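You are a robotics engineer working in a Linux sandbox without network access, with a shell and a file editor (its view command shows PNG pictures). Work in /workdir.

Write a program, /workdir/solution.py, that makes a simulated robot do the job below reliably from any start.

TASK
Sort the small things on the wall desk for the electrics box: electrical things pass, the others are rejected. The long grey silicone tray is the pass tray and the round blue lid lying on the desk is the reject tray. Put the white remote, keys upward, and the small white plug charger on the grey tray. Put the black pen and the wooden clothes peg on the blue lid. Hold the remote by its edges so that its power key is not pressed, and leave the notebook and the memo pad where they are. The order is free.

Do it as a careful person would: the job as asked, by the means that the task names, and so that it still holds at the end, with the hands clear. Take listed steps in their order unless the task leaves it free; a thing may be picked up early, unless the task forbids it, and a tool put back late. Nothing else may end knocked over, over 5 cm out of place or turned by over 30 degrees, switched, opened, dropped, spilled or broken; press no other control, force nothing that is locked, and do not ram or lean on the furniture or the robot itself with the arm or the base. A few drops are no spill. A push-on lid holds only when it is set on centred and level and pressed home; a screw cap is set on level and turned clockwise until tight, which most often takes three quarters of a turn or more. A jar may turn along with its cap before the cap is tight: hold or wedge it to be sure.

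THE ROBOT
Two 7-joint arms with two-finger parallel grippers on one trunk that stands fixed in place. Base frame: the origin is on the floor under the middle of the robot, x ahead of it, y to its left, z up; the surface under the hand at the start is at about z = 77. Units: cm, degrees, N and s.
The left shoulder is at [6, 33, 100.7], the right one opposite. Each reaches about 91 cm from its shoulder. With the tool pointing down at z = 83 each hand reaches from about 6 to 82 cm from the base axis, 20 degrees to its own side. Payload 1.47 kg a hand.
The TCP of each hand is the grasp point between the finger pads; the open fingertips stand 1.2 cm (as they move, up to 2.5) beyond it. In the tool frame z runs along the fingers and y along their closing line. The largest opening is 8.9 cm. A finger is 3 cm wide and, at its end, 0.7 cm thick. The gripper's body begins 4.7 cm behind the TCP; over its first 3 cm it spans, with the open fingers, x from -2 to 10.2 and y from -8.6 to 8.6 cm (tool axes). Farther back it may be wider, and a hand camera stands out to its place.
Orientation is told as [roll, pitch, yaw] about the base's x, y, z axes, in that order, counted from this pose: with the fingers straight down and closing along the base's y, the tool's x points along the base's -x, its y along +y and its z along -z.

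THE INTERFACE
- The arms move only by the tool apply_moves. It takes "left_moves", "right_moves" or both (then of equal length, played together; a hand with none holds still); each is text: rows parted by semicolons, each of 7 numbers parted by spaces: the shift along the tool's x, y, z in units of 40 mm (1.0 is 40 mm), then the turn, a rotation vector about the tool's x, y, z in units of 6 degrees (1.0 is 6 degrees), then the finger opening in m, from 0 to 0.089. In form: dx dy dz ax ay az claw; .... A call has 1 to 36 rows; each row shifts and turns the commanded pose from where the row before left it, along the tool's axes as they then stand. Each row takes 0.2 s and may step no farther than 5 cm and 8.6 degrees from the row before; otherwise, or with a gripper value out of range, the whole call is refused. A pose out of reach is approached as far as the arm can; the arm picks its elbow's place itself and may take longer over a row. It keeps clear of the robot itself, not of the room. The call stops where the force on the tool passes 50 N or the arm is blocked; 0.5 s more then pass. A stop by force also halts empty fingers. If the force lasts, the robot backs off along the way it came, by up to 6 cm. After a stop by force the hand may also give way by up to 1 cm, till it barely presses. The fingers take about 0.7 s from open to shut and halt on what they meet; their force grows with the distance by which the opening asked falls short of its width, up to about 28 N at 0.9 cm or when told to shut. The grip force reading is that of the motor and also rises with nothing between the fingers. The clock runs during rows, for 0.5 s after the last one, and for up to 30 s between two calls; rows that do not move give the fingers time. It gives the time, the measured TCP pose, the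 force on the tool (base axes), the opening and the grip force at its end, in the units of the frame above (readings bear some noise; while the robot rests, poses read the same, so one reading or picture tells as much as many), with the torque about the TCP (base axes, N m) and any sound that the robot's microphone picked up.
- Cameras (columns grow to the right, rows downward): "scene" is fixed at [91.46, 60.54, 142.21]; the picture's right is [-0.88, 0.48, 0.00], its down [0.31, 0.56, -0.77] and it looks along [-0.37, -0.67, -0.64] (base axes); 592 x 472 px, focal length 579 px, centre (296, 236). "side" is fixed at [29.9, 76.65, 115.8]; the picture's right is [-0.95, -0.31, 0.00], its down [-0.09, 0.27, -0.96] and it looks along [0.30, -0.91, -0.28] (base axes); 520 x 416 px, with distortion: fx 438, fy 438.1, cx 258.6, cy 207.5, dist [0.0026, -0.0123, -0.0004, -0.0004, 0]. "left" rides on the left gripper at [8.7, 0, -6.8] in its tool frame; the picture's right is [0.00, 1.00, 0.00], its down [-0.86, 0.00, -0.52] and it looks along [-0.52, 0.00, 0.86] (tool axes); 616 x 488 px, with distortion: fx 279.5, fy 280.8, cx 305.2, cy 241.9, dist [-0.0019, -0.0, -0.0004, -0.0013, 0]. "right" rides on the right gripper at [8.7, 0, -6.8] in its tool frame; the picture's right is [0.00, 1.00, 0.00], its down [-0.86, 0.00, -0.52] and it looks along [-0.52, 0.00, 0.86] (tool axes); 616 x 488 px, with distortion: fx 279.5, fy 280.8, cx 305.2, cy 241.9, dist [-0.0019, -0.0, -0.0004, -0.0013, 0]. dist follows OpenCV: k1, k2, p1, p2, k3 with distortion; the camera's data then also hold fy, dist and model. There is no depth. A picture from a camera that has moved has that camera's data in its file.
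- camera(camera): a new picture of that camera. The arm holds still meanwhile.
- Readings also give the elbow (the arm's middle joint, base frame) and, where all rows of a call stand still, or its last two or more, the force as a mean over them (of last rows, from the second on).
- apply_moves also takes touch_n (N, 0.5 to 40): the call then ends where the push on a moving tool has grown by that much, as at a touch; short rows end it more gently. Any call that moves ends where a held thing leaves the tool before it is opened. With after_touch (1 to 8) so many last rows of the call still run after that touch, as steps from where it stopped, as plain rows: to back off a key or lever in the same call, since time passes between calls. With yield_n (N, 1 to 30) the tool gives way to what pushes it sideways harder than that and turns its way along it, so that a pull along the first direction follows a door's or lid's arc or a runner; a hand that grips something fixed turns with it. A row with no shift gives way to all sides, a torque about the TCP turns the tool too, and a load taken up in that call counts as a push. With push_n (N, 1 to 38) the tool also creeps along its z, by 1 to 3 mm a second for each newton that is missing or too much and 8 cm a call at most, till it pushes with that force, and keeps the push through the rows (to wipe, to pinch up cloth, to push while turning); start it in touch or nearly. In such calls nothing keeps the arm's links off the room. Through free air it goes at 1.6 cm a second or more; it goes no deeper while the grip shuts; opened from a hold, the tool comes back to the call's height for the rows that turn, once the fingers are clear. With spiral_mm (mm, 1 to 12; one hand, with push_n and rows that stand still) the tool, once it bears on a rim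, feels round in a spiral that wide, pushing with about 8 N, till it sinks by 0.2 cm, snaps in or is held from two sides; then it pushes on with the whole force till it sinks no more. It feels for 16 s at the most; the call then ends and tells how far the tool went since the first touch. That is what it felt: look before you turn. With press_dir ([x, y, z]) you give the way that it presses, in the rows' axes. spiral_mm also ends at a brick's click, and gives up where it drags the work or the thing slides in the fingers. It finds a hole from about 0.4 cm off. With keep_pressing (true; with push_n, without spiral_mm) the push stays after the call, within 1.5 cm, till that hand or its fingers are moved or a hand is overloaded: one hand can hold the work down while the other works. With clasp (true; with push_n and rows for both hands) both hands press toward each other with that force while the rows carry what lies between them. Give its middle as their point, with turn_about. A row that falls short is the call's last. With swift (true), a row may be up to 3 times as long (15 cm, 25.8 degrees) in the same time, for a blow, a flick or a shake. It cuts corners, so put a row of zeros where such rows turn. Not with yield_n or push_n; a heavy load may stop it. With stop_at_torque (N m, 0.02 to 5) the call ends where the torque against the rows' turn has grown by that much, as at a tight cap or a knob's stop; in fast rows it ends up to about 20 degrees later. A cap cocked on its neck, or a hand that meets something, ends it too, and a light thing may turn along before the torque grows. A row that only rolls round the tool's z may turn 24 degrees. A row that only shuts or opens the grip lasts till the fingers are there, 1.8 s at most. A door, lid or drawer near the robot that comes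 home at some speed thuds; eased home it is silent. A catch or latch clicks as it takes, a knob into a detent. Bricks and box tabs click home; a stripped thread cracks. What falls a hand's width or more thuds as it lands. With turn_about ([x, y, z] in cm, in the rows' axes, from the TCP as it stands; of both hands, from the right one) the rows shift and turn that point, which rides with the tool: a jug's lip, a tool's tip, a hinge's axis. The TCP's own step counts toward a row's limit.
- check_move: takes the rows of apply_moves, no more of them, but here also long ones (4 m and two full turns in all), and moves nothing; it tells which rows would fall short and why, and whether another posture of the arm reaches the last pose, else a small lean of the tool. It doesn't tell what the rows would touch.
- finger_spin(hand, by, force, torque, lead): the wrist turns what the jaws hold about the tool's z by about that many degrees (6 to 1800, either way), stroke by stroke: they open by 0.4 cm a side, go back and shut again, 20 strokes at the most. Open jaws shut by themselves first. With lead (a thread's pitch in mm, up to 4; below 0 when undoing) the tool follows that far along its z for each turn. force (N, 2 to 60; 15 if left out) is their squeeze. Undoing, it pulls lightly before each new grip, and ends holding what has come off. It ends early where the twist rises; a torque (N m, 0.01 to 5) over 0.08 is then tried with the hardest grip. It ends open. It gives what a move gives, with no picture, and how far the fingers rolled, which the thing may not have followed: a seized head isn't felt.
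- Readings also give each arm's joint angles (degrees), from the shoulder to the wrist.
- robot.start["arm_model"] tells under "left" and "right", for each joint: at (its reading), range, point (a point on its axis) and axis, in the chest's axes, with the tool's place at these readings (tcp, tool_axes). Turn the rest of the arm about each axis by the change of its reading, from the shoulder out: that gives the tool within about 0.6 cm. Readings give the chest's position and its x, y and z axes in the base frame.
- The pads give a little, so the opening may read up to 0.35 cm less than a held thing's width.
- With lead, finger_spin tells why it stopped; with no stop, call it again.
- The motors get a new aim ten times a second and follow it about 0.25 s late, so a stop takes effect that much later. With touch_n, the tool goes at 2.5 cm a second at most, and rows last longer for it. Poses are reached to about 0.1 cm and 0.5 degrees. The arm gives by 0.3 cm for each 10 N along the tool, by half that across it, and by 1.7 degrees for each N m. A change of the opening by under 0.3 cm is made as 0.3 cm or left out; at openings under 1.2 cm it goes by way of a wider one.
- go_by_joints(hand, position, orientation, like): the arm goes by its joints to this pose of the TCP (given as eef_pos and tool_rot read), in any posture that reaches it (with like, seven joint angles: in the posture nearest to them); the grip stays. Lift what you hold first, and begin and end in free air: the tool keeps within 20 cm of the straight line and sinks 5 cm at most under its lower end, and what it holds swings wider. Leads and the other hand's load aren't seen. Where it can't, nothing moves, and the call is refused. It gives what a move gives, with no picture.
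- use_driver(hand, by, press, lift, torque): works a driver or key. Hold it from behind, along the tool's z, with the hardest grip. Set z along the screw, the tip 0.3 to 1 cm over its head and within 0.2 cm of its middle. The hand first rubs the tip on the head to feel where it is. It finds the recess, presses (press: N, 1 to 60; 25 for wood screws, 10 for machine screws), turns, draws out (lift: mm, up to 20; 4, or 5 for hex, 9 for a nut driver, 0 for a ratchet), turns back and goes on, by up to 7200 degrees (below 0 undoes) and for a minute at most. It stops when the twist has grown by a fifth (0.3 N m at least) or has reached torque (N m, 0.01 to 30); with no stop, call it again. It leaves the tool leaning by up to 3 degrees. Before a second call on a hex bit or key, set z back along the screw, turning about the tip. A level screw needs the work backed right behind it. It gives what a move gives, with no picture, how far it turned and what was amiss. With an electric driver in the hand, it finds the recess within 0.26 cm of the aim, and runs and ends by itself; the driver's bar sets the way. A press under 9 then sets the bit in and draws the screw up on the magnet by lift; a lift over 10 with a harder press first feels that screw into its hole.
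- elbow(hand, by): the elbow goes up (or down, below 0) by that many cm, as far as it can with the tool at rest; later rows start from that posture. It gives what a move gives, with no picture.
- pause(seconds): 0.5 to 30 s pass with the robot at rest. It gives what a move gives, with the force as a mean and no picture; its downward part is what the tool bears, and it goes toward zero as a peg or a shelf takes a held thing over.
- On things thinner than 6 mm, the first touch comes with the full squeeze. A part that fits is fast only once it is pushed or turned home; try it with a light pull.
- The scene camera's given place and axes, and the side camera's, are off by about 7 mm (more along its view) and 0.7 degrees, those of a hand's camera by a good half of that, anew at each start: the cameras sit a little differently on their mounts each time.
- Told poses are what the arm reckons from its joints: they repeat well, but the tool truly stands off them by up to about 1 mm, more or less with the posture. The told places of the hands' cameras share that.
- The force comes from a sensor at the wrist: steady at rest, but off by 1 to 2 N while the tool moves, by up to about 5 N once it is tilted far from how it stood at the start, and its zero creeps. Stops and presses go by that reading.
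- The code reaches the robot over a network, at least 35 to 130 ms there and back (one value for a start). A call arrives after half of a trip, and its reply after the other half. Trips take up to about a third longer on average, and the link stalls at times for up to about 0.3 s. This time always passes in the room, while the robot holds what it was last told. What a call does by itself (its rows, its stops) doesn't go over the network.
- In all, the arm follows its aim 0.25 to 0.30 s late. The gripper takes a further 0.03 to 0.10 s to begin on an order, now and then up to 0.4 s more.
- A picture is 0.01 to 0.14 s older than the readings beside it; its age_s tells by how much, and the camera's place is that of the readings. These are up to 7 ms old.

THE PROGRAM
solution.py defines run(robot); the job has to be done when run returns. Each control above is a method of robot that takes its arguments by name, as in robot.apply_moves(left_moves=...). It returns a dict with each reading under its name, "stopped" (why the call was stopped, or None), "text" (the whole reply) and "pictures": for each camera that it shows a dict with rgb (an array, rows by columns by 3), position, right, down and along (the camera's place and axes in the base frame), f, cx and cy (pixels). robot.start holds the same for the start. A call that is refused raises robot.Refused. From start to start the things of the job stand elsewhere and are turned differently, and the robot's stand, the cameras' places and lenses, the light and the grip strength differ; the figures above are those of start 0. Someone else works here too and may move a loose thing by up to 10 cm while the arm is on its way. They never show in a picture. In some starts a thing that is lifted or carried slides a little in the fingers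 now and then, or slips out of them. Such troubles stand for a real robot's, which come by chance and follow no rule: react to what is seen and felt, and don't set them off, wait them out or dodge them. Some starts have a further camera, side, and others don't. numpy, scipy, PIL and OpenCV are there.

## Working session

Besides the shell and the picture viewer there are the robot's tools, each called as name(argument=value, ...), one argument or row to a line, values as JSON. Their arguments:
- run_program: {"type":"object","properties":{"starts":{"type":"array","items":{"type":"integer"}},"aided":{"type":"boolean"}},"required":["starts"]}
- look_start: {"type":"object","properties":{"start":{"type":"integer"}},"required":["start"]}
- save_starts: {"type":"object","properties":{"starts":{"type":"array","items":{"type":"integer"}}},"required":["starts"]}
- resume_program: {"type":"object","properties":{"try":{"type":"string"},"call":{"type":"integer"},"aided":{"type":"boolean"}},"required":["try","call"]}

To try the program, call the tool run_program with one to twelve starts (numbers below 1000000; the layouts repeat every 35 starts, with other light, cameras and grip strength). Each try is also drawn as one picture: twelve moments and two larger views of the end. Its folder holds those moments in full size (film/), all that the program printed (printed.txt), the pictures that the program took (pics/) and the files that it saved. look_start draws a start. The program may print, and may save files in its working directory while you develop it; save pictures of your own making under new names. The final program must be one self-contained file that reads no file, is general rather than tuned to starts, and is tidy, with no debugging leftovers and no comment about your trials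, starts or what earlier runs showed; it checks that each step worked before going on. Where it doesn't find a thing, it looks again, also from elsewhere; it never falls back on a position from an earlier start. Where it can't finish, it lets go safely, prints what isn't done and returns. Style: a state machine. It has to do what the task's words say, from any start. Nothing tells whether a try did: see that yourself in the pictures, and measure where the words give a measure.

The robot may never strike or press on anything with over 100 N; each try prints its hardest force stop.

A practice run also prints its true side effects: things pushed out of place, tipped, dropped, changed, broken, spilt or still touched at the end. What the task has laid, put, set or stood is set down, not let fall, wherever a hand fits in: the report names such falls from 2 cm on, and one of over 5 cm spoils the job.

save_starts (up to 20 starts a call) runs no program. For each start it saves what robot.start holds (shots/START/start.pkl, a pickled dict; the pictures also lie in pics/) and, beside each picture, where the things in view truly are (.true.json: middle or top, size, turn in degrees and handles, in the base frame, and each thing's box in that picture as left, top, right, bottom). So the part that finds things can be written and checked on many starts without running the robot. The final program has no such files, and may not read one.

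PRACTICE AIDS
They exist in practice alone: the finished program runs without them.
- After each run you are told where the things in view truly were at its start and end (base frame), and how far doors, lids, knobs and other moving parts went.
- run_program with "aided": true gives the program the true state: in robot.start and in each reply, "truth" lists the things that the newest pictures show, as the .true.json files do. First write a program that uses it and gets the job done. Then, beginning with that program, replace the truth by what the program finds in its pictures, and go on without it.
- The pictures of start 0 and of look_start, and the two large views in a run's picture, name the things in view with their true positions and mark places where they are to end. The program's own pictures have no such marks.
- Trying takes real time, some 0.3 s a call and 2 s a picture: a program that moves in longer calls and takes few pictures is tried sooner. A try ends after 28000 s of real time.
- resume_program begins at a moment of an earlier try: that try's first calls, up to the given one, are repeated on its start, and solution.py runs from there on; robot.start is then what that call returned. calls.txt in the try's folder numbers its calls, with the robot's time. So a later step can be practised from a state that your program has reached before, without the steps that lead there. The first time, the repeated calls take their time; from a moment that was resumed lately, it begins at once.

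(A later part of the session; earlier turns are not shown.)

View /workdir/runs/028_start122/film.png

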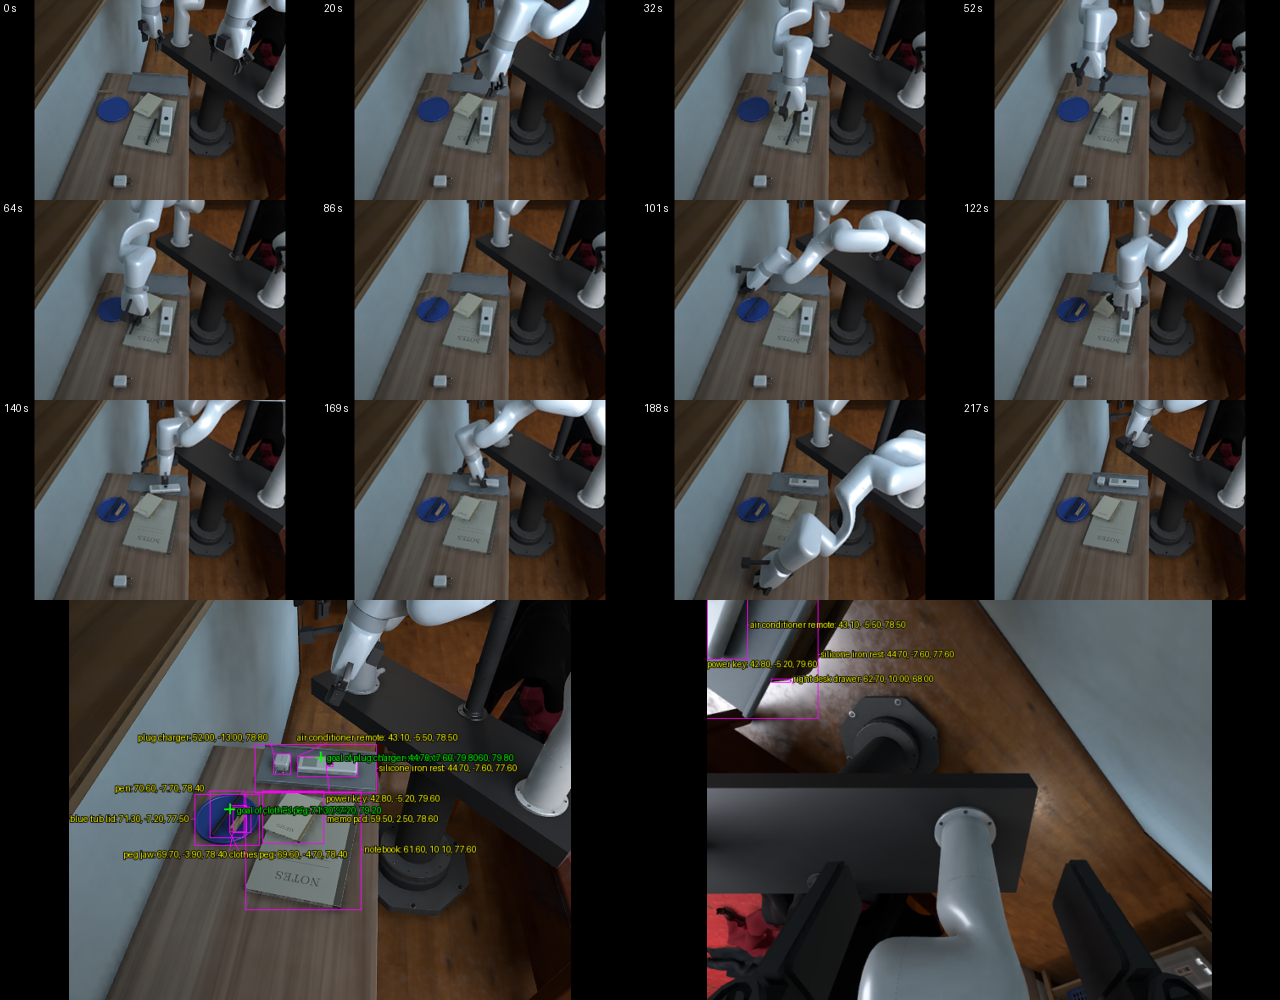

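```bash
cd /workdir; cat src/a_model.py src/b_vision.py
```

```text
"""Sort the small things on the wall desk onto the pass tray and the reject lid.

Things are found by fitting their outlines to camera pictures, grasps are chosen
by a search over hand tilts against a model of the room, and a state machine
checks each step.  Lengths are in cm, angles in degrees, all in the base frame.
"""
import functools
import itertools
from collections import Counter
from dataclasses import dataclass, replace
from enum import Enum, auto

import cv2
import numpy as np
from scipy.spatial.transform import Rotation

# ---------------------------------------------------------------- the job

GOALS = {"pen": "lid", "peg": "lid", "remote": "tray", "charger": "tray"}
HANDS = ("left", "right")

DESK_Z = 77.0
DESK_DEPTH = 45.0
SHELF_Z = 131.0
SHELF_DEPTH = 24.0


@dataclass(frozen=True)
class Looks:
    """Colours are logarithmic: brightness, blue less red, green less both."""
    tint: tuple               # its colour less that of the desk
    leeway: tuple             # how far that may be off
    contrast: tuple           # weights by which it stands out from its ground by 1 or more
    needs: tuple              # least clearness of its outline, its faintest side and its marks
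    hints: tuple              # the same of its outline and its marks, where it is expected
    marks: tuple = ()         # x, z and y of a spot, and the y on each side where it is not
    glossy: bool = False      # a highlight may cover half its width
    hue: float = 0.0          # weight by which it stands out from bluer and redder grounds alike
    skin: float = 0.0         # its colour may show no deeper than that within its outline


@dataclass(frozen=True)
class Shape:
    """A flat-lying thing as a block with rounded corners."""
    length: float
    width: float
    height: float
    looks: Looks = None
    corner: float = 0.1
    bevel: float = 0.0        # how far its rounded edges lie below its top
    floor: float = 0.0        # height of the inner floor, if it has a rim
    rim: float = 0.0          # width of that rim
    prongs: float = 0.0       # length of what stands out ahead of the block


KEY = tuple((x, 2.1, y, -1.6, 1.6) for x in (-0.9, -0.1) for y in (-0.4, 0.4))
NOTCH = tuple((x, 0.9, y, -0.58, 0.58) for x in (-3.0, -2.5, -2.0) for y in (-0.17, 0.17))
PRONGS = tuple((x, 1.2, side * y, side * 0.3, side * 1.5)
               for x in (2.8, 3.2, 3.6) for y in (0.78, 0.9, 1.02) for side in (-1, 1))

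BLUE = Looks((-0.2, 1.25, -0.12), (0.5, 0.4, 0.1), (0, 2, 0), (0.55, 0.2, 0), (0.4, 0))
SILICONE = Looks((0.25, 0.33, 0.02), (0.4, 0.15, 0.05), (0, 5.5, 0), (0.57, -1, 0), (0.4, 0))
COVER = Looks((0.45, 0.2, 0.05), (0.45, 0.12, 0.05), (1.7, 4, 9), (0.58, 0, 0), (0.4, 0))
PAPER = Looks((0.62, 0.13, 0.06), (0.4, 0.09, 0.04), (8, 0, 5), (0.68, 0.25, 0), (0.6, 0))
KEYED = Looks((0.65, 0.3, 0.02), (0.5, 0.14, 0.04), (4, 2, -1.3), (0.68, 0.1, 0.55), (0.5, 0.5),
              KEY)
PRONGED = Looks((0.6, 0.31, 0.02), (0.45, 0.13, 0.04), (3, 1.5, -1), (0.8, 0.55, 0.08), (0.52, 0),
                PRONGS)
BLACK = Looks((-0.9, 0.28, 0), (0.7, 0.25, 0.08), (-1.6, 0, 0), (0.74, 0.4, 0), (0.55, 0),
              glossy=True, hue=4.0)
WOOD = Looks((0.17, -0.12, 0.07), (0.5, 0.17, 0.05), (0.3, -3, 14), (0.6, 0.2, 0.3), (0.45, 0.2),
             NOTCH, skin=0.2)

SHAPES = {
    "lid": Shape(14.5, 14.5, 0.9, BLUE, corner=7.25, bevel=0.1),
    "tray": Shape(29.6, 14.0, 1.2, SILICONE, floor=0.6, rim=0.9),
    "notebook": Shape(27.0, 19.0, 1.2, COVER),
    "memo": Shape(12.5, 9.0, 0.8, PAPER),
    "remote": Shape(15.0, 4.8, 1.9, KEYED, corner=0.7, bevel=0.25),
    "charger": Shape(4.5, 3.6, 2.4, PRONGED, corner=0.5, bevel=0.25, prongs=1.7),
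    "pen": Shape(12.8, 1.0, 1.0, BLACK, bevel=0.35),
    "peg": Shape(7.2, 1.45, 1.0, WOOD),
}
TUMBLED = {
    "charger": [Shape(4.5, 2.4, 3.6, replace(PRONGED, needs=(0.8, 0.6, 0)), 0.3, 0.4, prongs=1.7)],
    "peg": [Shape(7.2, 1.0, 1.3, replace(WOOD, needs=(0.72, 0.45, 0), hints=(0.5, 0), marks=()))],
}
SUPPORTS = ("lid", "tray", "notebook", "memo")
TUB = Shape(14.4, 14.4, 13.5, corner=7.2)

# ---------------------------------------------------------------- geometry

FINGERS_DOWN = np.diag([1.0, -1.0, -1.0])
READING_ZERO = np.diag([-1.0, 1.0, -1.0])
UP = np.array([0.0, 0.0, 1.0])


def heading(yaw):
    """The level unit vector (x, y) for a yaw."""
    yaw = np.radians(yaw)
    return np.stack([np.cos(yaw), np.sin(yaw)], -1)


def bearing(vector):
    return np.degrees(np.arctan2(vector[..., 1], vector[..., 0]))


def wrap(angle, period=360.0):
    return (angle + period / 2) % period - period / 2


def turned(points, yaw):
    """Points (x, y) turned about the vertical."""
    return points[..., :1] * heading(yaw) + points[..., 1:2] * heading(yaw + 90)


def with_z(points, z):
    z = np.broadcast_to(z, points.shape[:-1])
    return np.concatenate([points, z[..., None]], -1)


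def grid(*values):
    """All combinations of the given values, one a row."""
    return np.stack(np.meshgrid(*values, indexing="ij"), -1).reshape(-1, len(values)).astype(float)


def span(limit, step):
    """Values from -limit to limit."""
    count = int(round(limit / step))
    return np.arange(-count, count + 1) * step


def tool_axes(poses):
    """The tool's axes as columns.  A pose is x, y, z, yaw, pitch, roll: the yaw
    points to the hand's camera, and a pitch swings the fingers that way."""
    poses = np.asarray(poses, float)
    angles = (poses[..., [3, 5, 4]] * [1, 1, -1]).reshape(-1, 3)
    axes = Rotation.from_euler("ZXY", angles, degrees=True).as_matrix() @ FINGERS_DOWN
    return axes.reshape(poses.shape[:-1] + (3, 3))


def carried(points, poses):
    """Tool-frame points in the base frame, for one pose or many."""
    return points @ np.swapaxes(tool_axes(poses), -1, -2) + poses[..., None, :3]


def shifted(poses, shift):
    poses = np.array(poses, float)
    poses[..., :3] += shift
    return poses


def backed(poses, distance):
    """The pose drawn back along the fingers."""
    return shifted(poses, -distance * tool_axes(poses)[..., 2])


@dataclass(frozen=True)
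class Thing:
    """Where a thing lies: its middle, its underside and the way its head points."""
    name: str
    shape: Shape
    xy: np.ndarray
    z: float
    yaw: float
    error: float              # how far from there it may be

    @property
    def top(self):
        return self.z + self.shape.height

    @property
    def seat(self):
        """The height at which other things rest on it."""
        return self.z + (self.shape.floor or self.shape.height)

    def local(self, points):
        return turned(points[..., :2] - self.xy, -self.yaw)

    def distance(self, points):
        """Level distance of points from the outline, negative inside."""
        shape = self.shape
        half = np.array([shape.length + shape.prongs, shape.width]) / 2 - shape.corner
        beyond = np.abs(self.local(points) - [shape.prongs / 2, 0]) - half
        return (np.linalg.norm(np.maximum(beyond, 0), axis=-1)
                + np.minimum(beyond.max(-1), 0) - shape.corner)

    def footprint(self):
        return self.xy + turned(footprint(self.shape), self.yaw)


def footprint(shape):
    """Points over a thing's underside, in its own frame."""
    ends = -shape.length / 2, shape.length / 2 + shape.prongs
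    return grid(np.linspace(*ends, 2 + int(shape.length)), np.linspace(-0.5, 0.5, 3) * shape.width)


@dataclass(frozen=True)
class Wall:
    """The line where the desk meets the wall; the yaw points into the wall."""
    yaw: float
    offset: float

    def distance(self, points):
        return self.offset - points[..., :2] @ heading(self.yaw)


class Room:
    """What is known of the desk and the things on it."""

    def __init__(self):
        self.wall = None
        self.things = {}
        self.fallen = set()

    def others(self, name):
        return [thing for thing in self.things.values() if thing.name != name]

    def support(self, name, xy):
        """The height on which the named thing rests at that place."""
        below = SUPPORTS[:SUPPORTS.index(name)] if name in SUPPORTS else SUPPORTS
        height = np.full(xy.shape[:-1], DESK_Z)
        if name == "memo" or name in GOALS:
            for thing in self.others(name):
                if thing.name in below:
                    height = np.maximum(height, np.where(thing.distance(xy) < 0, thing.seat, 0))
        return height

    def clearance(self, points, radii=0.0, ignore=None):
        """For each set of balls, the least level distance to anything as high as they."""
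        radii = np.broadcast_to(radii, points.shape[:-1])
        low = points[..., 2] - radii
        to_wall = self.wall.distance(points)
        room = to_wall - np.where(points[..., 2] + radii > SHELF_Z, SHELF_DEPTH, 0)
        room[low < DESK_Z] = -1.0
        for thing in self.others(ignore):
            near = low < thing.top
            gap = thing.distance(points[near])
            if thing.shape.rim:
                over_floor = low[near] > thing.z + thing.shape.floor
                gap = np.where(over_floor, np.maximum(gap, -gap - thing.shape.rim), gap)
            room[near] = np.minimum(room[near], gap)
        return (room - radii).min(-1)


# ---------------------------------------------------------------- the hand

WIDE_OPEN = 8.9
FINGER_HALF = 1.5
LINK = 5.5                    # the links on which the fingers swing
WRIST_BACK, WRIST_ASIDE, WRIST_RADIUS = 24.7, 7.6, 8.0
ARM_LENGTH = 64.85            # from the shoulder to the wrist, stretched
WRIST_LIMIT = 160.0
CAMERA_PLACE = np.array([8.7, 0.0, -6.8])
CAMERA_AIM = np.array([-0.52, 0.0, 0.854])
REST = np.array([22.0, 0.0, 5.0])     # from its shoulder to where an idle hand waits
REST_RADIUS = 12.0                    # the room that it takes up there


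def link_angle(gap):
    return np.arcsin((gap / 2 - 0.9) / LINK)


def finger_reach(gap):
    """How far the fingertips stand beyond the tool's point at an opening."""
    return 1.2 + LINK * (np.cos(link_angle(gap)) - np.cos(link_angle(WIDE_OPEN)))


def finger_points(gap):
    """Points on both fingers, in the tool frame."""
    across = np.linspace(-FINGER_HALF, FINGER_HALF, 5)
    profile = [(0, 0), (0.7, 0), (0, -0.8), (0.75, -0.8), (0, -1.7), (1.35, -1.7), (1.4, -3.2)]
    return np.array([(x, side * (gap / 2 + y), finger_reach(gap) + z)
                     for x in across for side in (-1, 1) for y, z in profile])


def body_points(gap):
    """The corners of the knuckles, the housing, the camera and the flange."""
    swing = link_angle(gap) + np.radians(23)
    knuckle = 4.07 + 5.2 * np.sin(swing), -9.9 + 5.2 * np.cos(swing)
    quarter = [(0.8, *knuckle), (1.5, gap / 2 + 2.0, finger_reach(gap) - 5.0), (2.0, 0, -4.7),
               (2.0, 4.6, -4.7), (1.8, 5.3, -6.0), (2.4, 5.2, -10.0), (3.0, 4.6, -15.0),
               (1.2, 5.5, -17.5), (2.7, 2.7, -22.0), (2.7, 2.7, -29.0), (3.8, 0, -29.0)]
    half = [(-5.6, 1.8, -8.2), (-5.6, 1.8, -13.0), (10.3, 1.6, -6.3), (11.0, 1.6, -9.5),
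            (7.2, 1.6, -7.0)]
    half += [(side * x, y, z) for x, y, z in quarter for side in (-1, 1)]
    return np.array([(x, side * y, z) for x, y, z in half for side in (-1, 1)])


class Arm:
    """What one arm can reach, and the room that its hand takes up."""

    def __init__(self, name, start):
        model = start["arm_model"][name]
        self.name = name
        self.shoulder = (np.array(start["chest position"])
                         + np.array(model["point"][0]) @ np.array(start["chest axes"]))
        self.neighbour = self.shoulder * [1, -1, 1] + REST + [3, 0, -4]
        self.wrist_sign = -np.sign(np.dot(model["axis"][6], model["tool_axes"][2]))

    def wrist(self, poses):
        """Where the wrist stands when it is as near to the shoulder as it can be."""
        along = tool_axes(poses)[..., 2]
        hub = poses[..., :3] - WRIST_BACK * along
        aside = self.shoulder - hub
        aside -= along * np.sum(aside * along, -1, keepdims=True)
        return hub + WRIST_ASIDE * aside / np.linalg.norm(aside, axis=-1, keepdims=True)

    def slack(self, poses):
        """How much farther the arm could stretch at these poses."""
        return ARM_LENGTH - np.linalg.norm(self.wrist(poses) - self.shoulder, axis=-1)

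    def twist(self, poses):
        """How far the hand is turned from the middle of its wrist's range."""
        return poses[..., 3] - bearing(poses[..., :3] - self.shoulder)

    def unwound(self, poses, near=0.0):
        """The same poses, with the yaw counted so that the twist is nearest to `near`."""
        poses = np.array(poses, float)
        poses[..., 3] -= 360 * np.round((self.twist(poses) - near) / 360)
        return poses

    def clearance(self, room, poses, gap, ignore=None):
        """The least room between the hand and the desk, its things or the idle hand."""
        least = room.clearance(carried(finger_points(gap), poses), 0.0, ignore)
        for points, radius in ((carried(body_points(gap), poses), 0.3),
                               (self.wrist(poses)[..., None, :], WRIST_RADIUS)):
            away = points - self.neighbour
            away = np.maximum(np.linalg.norm(away[..., :2], axis=-1) - REST_RADIUS, -away[..., 2])
            least = np.min([least, room.clearance(points, radius), away.min(-1) - radius], 0)
        return least

    def strain(self, poses):
        """A cost for poses near the arm's limits; infinite beyond them."""
        slack, twist = self.slack(poses), np.abs(self.twist(poses))
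        cost = (0.5 * np.maximum(3.0 - slack, 0) ** 2 + 0.04 * np.maximum(slack - 36, 0) ** 2
                + 0.02 * np.maximum(twist - 90, 0))
        return np.where((slack > 0.3) & (twist < WRIST_LIMIT), cost, np.inf)


# ---------------------------------------------------------------- seeing

COLOUR_AXES = np.float32([[1 / 3, 1 / 3, 1 / 3], [-1, 0, 1], [-0.5, 1, -0.5]])
MOUNT_SHIFTS = grid(span(1.2, 0.1), span(1.2, 0.1), span(2.2, 0.2))
HOUSING_SLOPE = 0.72          # from there down a hand's camera sees its own housing
SIDE_PROBES = 8
COARSEST = 0.4                # the largest pixel on the desk that is of any use
FINE_ENOUGH = 0.25            # and the largest by which things are told apart
FARTHEST_MOVE = 12.0          # a thing that has left its place is first looked for so near


def pick(image, columns, rows):
    return cv2.remap(image, np.ascontiguousarray(columns), np.ascontiguousarray(rows),
                     cv2.INTER_LINEAR, borderValue=(np.nan,) * 4)


def average(values, unseen=0.0):
    """The mean along the last axis, with a stand-in for what can't be seen."""
    return np.nan_to_num(values, nan=unseen).mean(-1)


class View:
    """A picture in log colours; what can't be seen in it is not a number."""

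    def __init__(self, picture):
        self.lens = np.array([[picture["f"], 0, picture["cx"]],
                              [0, picture.get("fy", picture["f"]), picture["cy"]], [0, 0, 1]])
        self.axes = np.array([picture["right"], picture["down"], picture["along"]])
< truncated lines 369-437 >
...MOUNT_SHIFTS @ view.axes)[:, None]
            one, other = (pick(view.logs, *np.moveaxis(view.pixels(edge) + step, -1, 0))
                          for step in (across, -across))
            change = np.linalg.norm((one - other) * [3, 1.2, 1.4], axis=-1)
            self.evidence += average(np.tanh(change))


@dataclass(frozen=True)
class Sighting:
    thing: Thing
    outline: float            # how clear the part of its outline is that shows
    faintest: float           # the same for its least clear side
    marks: float
    shown: float              # the share of its outline that shows
    whole: bool               # some of each side shows

    @property
    def merit(self):
        return self.outline + 0.3 * self.faintest + 0.5 * self.marks + 0.2 * self.shown

    @property
    def clear(self):
        """Whether all that shows of its outline is as it should be."""
        outline, faintest, _ = self.thing.shape.looks.needs
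        return self.outline > outline and self.faintest > faintest

    @property
    def sure(self):
        return self.merit > 1.23 and self.marks >= 2 * self.thing.shape.looks.needs[2]

    def convinces(self, expected):
        """Less is asked of a thing that is seen where it was expected."""
        looks = self.thing.shape.looks
        if expected:
            outline, marks = looks.hints
            return self.shown > 0.55 and self.outline > outline and self.marks >= marks
        return self.clear and self.whole and self.shown > 0.7 and self.marks >= looks.needs[2]


class Finder:
    """Fits one shape to one view.  A place is x, y, z and yaw."""

    def __init__(self, view, room, name, shape):
        self.view, self.room, self.name, self.shape = view, room, name, shape
        self.reach = float(np.clip(0.25 * shape.width, 0.55, 1.4))
        self.round = 2 * shape.corner >= shape.width
        self.turn = 0.0 if self.round else np.degrees(2 / np.hypot(shape.length, shape.width))
        self.outline = self.rim()
        looks, off = shape.looks, np.zeros_like(view.logs)
        if view.desk_colour is not None:
            off = view.logs - np.float32(view.desk_colour + looks.tint)
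        likeness = 1 / (1 + (0.5 * np.sum((off / np.float32(looks.leeway)) ** 2, -1)) ** 2)
        contrast = view.logs @ np.float32(looks.contrast) - looks.hue * np.abs(off[..., 1])
        self.image = np.dstack([contrast, likeness, view.logs[..., 0],
                                np.where(view.glare, np.float32(np.nan), contrast)])

    def sample(self, places, points):
        """Contrast, likeness, brightness and contrast out of glare at points of the
        shape, for each place."""
        lens = self.view.lens @ self.view.axes
        along = heading(places[:, 3])
        columns = [along @ lens[:, :2].T, along @ [lens[:, 1], -lens[:, 0]],
                   np.broadcast_to(lens[:, 2], (len(places), 3)),
                   (places[:, :3] - self.view.position) @ lens.T]
        matrices = np.stack(columns, -1).swapaxes(0, 1).astype(np.float32)
        u, v, w = matrices @ np.vstack([points.T, np.ones(len(points))]).astype(np.float32)
        w = np.maximum(w, 0.5)
        return pick(self.image, u / w, v / w)

    def rim(self):
        """Points round the shape's outline, side by side, and the way out at each."""
        half = np.array([self.shape.length, self.shape.width]) / 2
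        along = np.linspace(-1, 1, 2 * SIDE_PROBES + 1)[1::2]
        box = half * np.vstack([turned(grid([1], along), yaw) for yaw in (0, 90, 180, 270)])
        core = np.clip(box, self.shape.corner - half, half - self.shape.corner)
        outward = (box - core) / np.linalg.norm(box - core, axis=1, keepdims=True)
        return core + self.shape.corner * outward, outward

    def steps(self, places, reach, strictness):
        """How clearly the shape's edge shows at each point of its outline, from -1 to 1.
        With strictness, an edge counts only as far as the colour within is right."""
        shape, (edge, outward) = self.shape, self.outline
        top, outside = shape.height - shape.bevel, edge + reach * outward
        rings = [with_z(outside, top), with_z(outside, shape.bevel)]
        for inset in filter(None, (min(reach, 0.28 * shape.width), shape.looks.skin)):
            core = np.array([shape.length, shape.width]) / 2 - inset
            rings.append(with_z(np.clip(edge - inset * outward, -core, core), top))
        if shape.looks.glossy:
            rings.append(rings[2] * [1, -1, 1])
        high, low, *insides = np.split(self.sample(places, np.vstack(rings)), len(rings), axis=1)
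        camera = turned(self.view.position[:2] - places[:, :2], -places[:, 3])
        facing = camera @ outward.T > np.sum(edge * outward, 1)
        ground = np.where(facing, low[..., 3], high[..., 3])
        return np.max([np.tanh(inside[..., 0] - ground) * (1 - strictness * (1 - inside[..., 1]))
                       for inside in insides], 0)

    def marks(self, places):
        """How clearly the shape's marks show, from 0 to 1, at each place."""
        points = [(x, y, z) for x, z, *across in self.shape.looks.marks for y in across]
        if not points:
            return np.zeros(len(places))
        values = self.sample(places, np.array(points))[..., 2].reshape(len(places), -1, 3)
        return average(np.tanh(np.abs(values[..., 0] - np.median(values, -1)) / 0.3), 0.05)

    def seeds(self, xy):
        """The most promising places on a coarse grid, apart from each other."""
        if not len(xy):
            return []
        count = 1 if self.round else int(180 / (1.3 * self.reach * self.turn))
        points = np.repeat(with_z(xy, self.room.support(self.name, xy)), count, 0)
        places = np.column_stack([points, np.tile(np.arange(count) * 180 / count, len(xy))])
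        scores = [average(self.steps(part, self.reach, 1.0), 0.3)
                  for part in np.array_split(places, len(places) // 4000 + 1)]
        seeds = []
        for place in places[np.argsort(-np.concatenate(scores))[:600]]:
            if len(seeds) < 10 and all(np.linalg.norm(place[:2] - seed[:2]) > 2.5 * self.reach
                                       or abs(wrap(place[3] - seed[3], 180)) > 40
                                       for seed in seeds):
                seeds.append(place)
        return seeds

    def fit(self, place):
        """The sighting at the best place near this one."""
        grain = self.view.grain(place[:2])
        moves = grid(span(1, 0.5), span(1, 0.5), [0], np.unique(self.turn * span(1, 0.5)))
        for step in self.reach * 0.6 ** np.arange(7):
            places = place + step * moves
            steps = self.steps(places, max(step, 2 * grain, 0.2), 0.3)
            place = places[average(steps, 0.55).argmax()]
            place[2] = self.room.support(self.name, place[:2])
        both = place + [[0, 0, 0, 0], [0, 0, 0, 180]]
        marks = self.marks(both)
        place = both[marks.argmax()]
        sides = self.steps(place[None], max(2.5 * grain, 0.35), 0.6).reshape(4, -1)
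        counts, sums = np.isfinite(sides).sum(1), np.nansum(sides, 1)
        shown = max(counts.sum(), 1) / sides.size
        faintest = np.min(sums / np.maximum(counts, 1), where=counts > 2, initial=1.0)
        error = 3 * grain + 4 * (1 - shown) ** 2
        return Sighting(Thing(self.name, self.shape, place[:2], place[2], place[3], error),
                        sums.sum() / sides.size / shown, faintest, marks.max(), shown,
                        counts.min() > 2)


def wall_steps(view, lines, pivot, reach):
    """How clearly the brown desk gives way to the grey wall at points along each of
    the lines (yaw, offset), and the grain there."""
    inward, along = heading(lines[:, :1]), heading(lines[:, :1] + 90)
    xy = lines[:, 1:, None] * inward + (along @ pivot + span(50, 2.5))[..., None] * along
    grain = view.grain(xy)
    reach = np.clip(2.5 * grain, reach, 2.0)[..., None]
    desk, foot, wall = (view.colours(with_z(xy + beyond * inward, DESK_Z))[..., 1]
                        for beyond in (-reach, reach, reach + 3))
    steps = np.tanh((np.minimum(foot, wall) - desk) / 0.25)
    return np.where(grain < 1.0, np.maximum(steps, -0.2), np.nan), grain


def find_tub(view, room):
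    """The tall white tub, by the blue band round its foot, or None."""
    xy = view.desk_points(room.wall, 1.0)
    xy = xy[room.things["lid"].distance(xy) > 0]
    if not len(xy):
        return None
    around = heading(bearing(view.position[:2] - xy)[:, None] + span(50, 10))
    desk, band, low, high = (view.colours(with_z(xy[:, None] + radius * around, DESK_Z + z))[..., 1]
                             for radius, z in ((7.4, 0), (6.2, 1.5), (6.4, 4.2), (6.6, 8)))
    scores = average(np.tanh(np.minimum((band - np.fmax(low, high)) / 0.3, (low - desk) / 0.1)))
    if scores.max() < 0.42:
        return None
    middle = xy[scores > scores.max() - 0.05].mean(0)
    return Thing("tub", TUB, middle, DESK_Z, 0.0, 4 * view.grain(middle))


def corners(thing):
    """Points whose hull holds a thing."""
    shape = thing.shape
    if 2 * shape.corner >= shape.width:
        outline = thing.xy + shape.corner * heading(np.arange(0, 360, 20))
    else:
        outline = thing.footprint()
    return np.vstack([with_z(outline, thing.z), with_z(outline, thing.top)])


class Sight:
    """Keeps the room up to date from the cameras' pictures."""

    def __init__(self, room):
        self.room = room
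        self.samples = {name: np.empty((0, 5)) for name in HANDS}
        self.pivot = self.lines = self.line_evidence = None

    def orient(self, views):
        """Finds the lid and the wall behind it.  Tells whether it has."""
        lids = []
        for view in views:
            finder = Finder(view, self.room, "lid", SHAPES["lid"])
            fits = [finder.fit(place) for place in finder.seeds(view.desk_points(None, 1.8))]
            lids += [fit.thing for fit in fits if fit.outline > 0.8 and fit.shown > 0.55]
        if not lids:
            return False
        lid = min(lids, key=lambda thing: thing.error)
        lines = grid(bearing(lid.xy) + span(90, 2), np.arange(6, DESK_DEPTH - 8))
        lines[:, 1] += heading(lines[:, 0]) @ lid.xy
        votes = [np.nansum(wall_steps(view, lines, lid.xy, 1.5)[0] - 0.35, 1) for view in views]
        evidence = np.maximum(votes, -1.0).sum(0)
        if evidence.max() < 7.0:
            return False
        self.room.things["lid"] = lid
        self.room.wall = Wall(*lines[evidence.argmax()])
        self.pivot = lid.xy
        self.lines = grid(self.room.wall.yaw + span(4, 0.2),
                          self.room.wall.distance(lid.xy) + span(3, 0.1))
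        self.lines[:, 1] += heading(self.lines[:, 0]) @ lid.xy
        self.line_evidence = np.zeros(len(self.lines))
        return True

    def take_bearings(self, camera, view):
        """Refines the wall and the tub, and samples the desk's colour."""
        room = self.room
        steps, grain = wall_steps(view, self.lines, self.pivot, 0.25)
        seen = np.isfinite(steps).mean(0) > 0.9
        self.line_evidence += np.nansum((steps / grain ** 2)[:, seen], 1)
        if self.line_evidence.any():
            room.wall = Wall(*self.lines[self.line_evidence.argmax()])
        tub = find_tub(view, room)
        if tub:
            self.accept(tub)
        if "tub" in room.things:
            view.hide(corners(room.things["tub"]))
        xy = view.desk_points(room.wall, 2.0)
        if len(xy):
            samples = np.hstack([xy, view.colours(with_z(xy, DESK_Z))])
            self.samples[camera] = np.vstack([self.samples[camera], samples])

    def desk_colour(self, camera):
        """The colour of the bare desk in a camera's pictures, or None."""
        samples = self.samples[camera]
        for thing in self.room.things.values():
            samples = samples[thing.distance(samples) > 1.5]
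        return np.nanmedian(samples[:, 2:], 0) if len(samples) > 20 else None

    def study(self, camera, view, names, sought):
        """Tells which of the named things a view shows.  Those that are sought, or
        gone from their place, are looked for all over it."""
        self.take_bearings(camera, view)
        seen = set()
        for name in names:
            view.desk_colour = self.desk_colour(camera)
            shapes = [SHAPES[name]] + (TUMBLED.get(name, []) if name in self.room.fallen else [])
            found = [pair for shape in shapes
                     for pair in self.candidates(view, name, shape, name in sought)]
            if found:
                self.accept(max(found, key=lambda pair: pair[0])[1])
                seen.add(name)
        return seen

    def accept(self, thing):
        known = self.room.things.get(thing.name)
        if (known is None or thing.error < max(1.3 * known.error, 0.45)
                or np.linalg.norm(thing.xy - known.xy) > 1.5 * (thing.error + known.error)):
            self.room.things[thing.name] = thing

    def candidates(self, view, name, shape, sought):
        """Where a thing of this shape may lie, each with its merit."""
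        finder, known = Finder(view, self.room, name, shape), self.room.things.get(name)
        fits, search = [], sought
        if known and known.error < 2 and view.grain(known.xy) < FINE_ENOUGH:
            fit = finder.fit(np.array([*known.xy, known.z, known.yaw]))
            if fit.shown > 0.25:
                fits.append(fit)
                search = not fit.clear or (search and not fit.convinces(True))
        if search:
            xy = view.desk_points(self.room.wall, 1.3 * finder.reach)
            fits += [finder.fit(place) for place in finder.seeds(xy[view.grain(xy) < FINE_ENOUGH])]
        for fit in fits:
            off = np.linalg.norm(fit.thing.xy - known.xy) if known else np.inf
            expected = known is not None and off < known.error + 1.0 and known.error < 2
            within = known is None or off < FARTHEST_MOVE + 2 * known.error
            if within and fit.convinces(expected) and self.plausible(fit, off):
                yield fit.merit + 0.15 * expected, fit.thing

    def plausible(self, fit, off):
        """Rules out the desk's edge, and the parts, edges and shadows of other things."""
        thing = fit.thing
        if self.room.wall.distance(thing.xy) > DESK_DEPTH - 1.2:
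            return False
        axis = thing.xy + span(0.45, 0.09)[:, None] * thing.shape.length * heading(thing.yaw)
        for other in self.room.others(thing.name):
            if other.name not in SUPPORTS and thing.name in GOALS and other.distance(thing.xy) < 0:
                return False
            edge = other.shape.rim / 2
            beside = np.abs(other.distance(axis) + edge) < edge + 0.8 + min(other.error, 1.0)
            if thing.shape.width < 2 and off > 1.5 and beside.mean() > 0.65 and not fit.sure:
                return False
        return True
```

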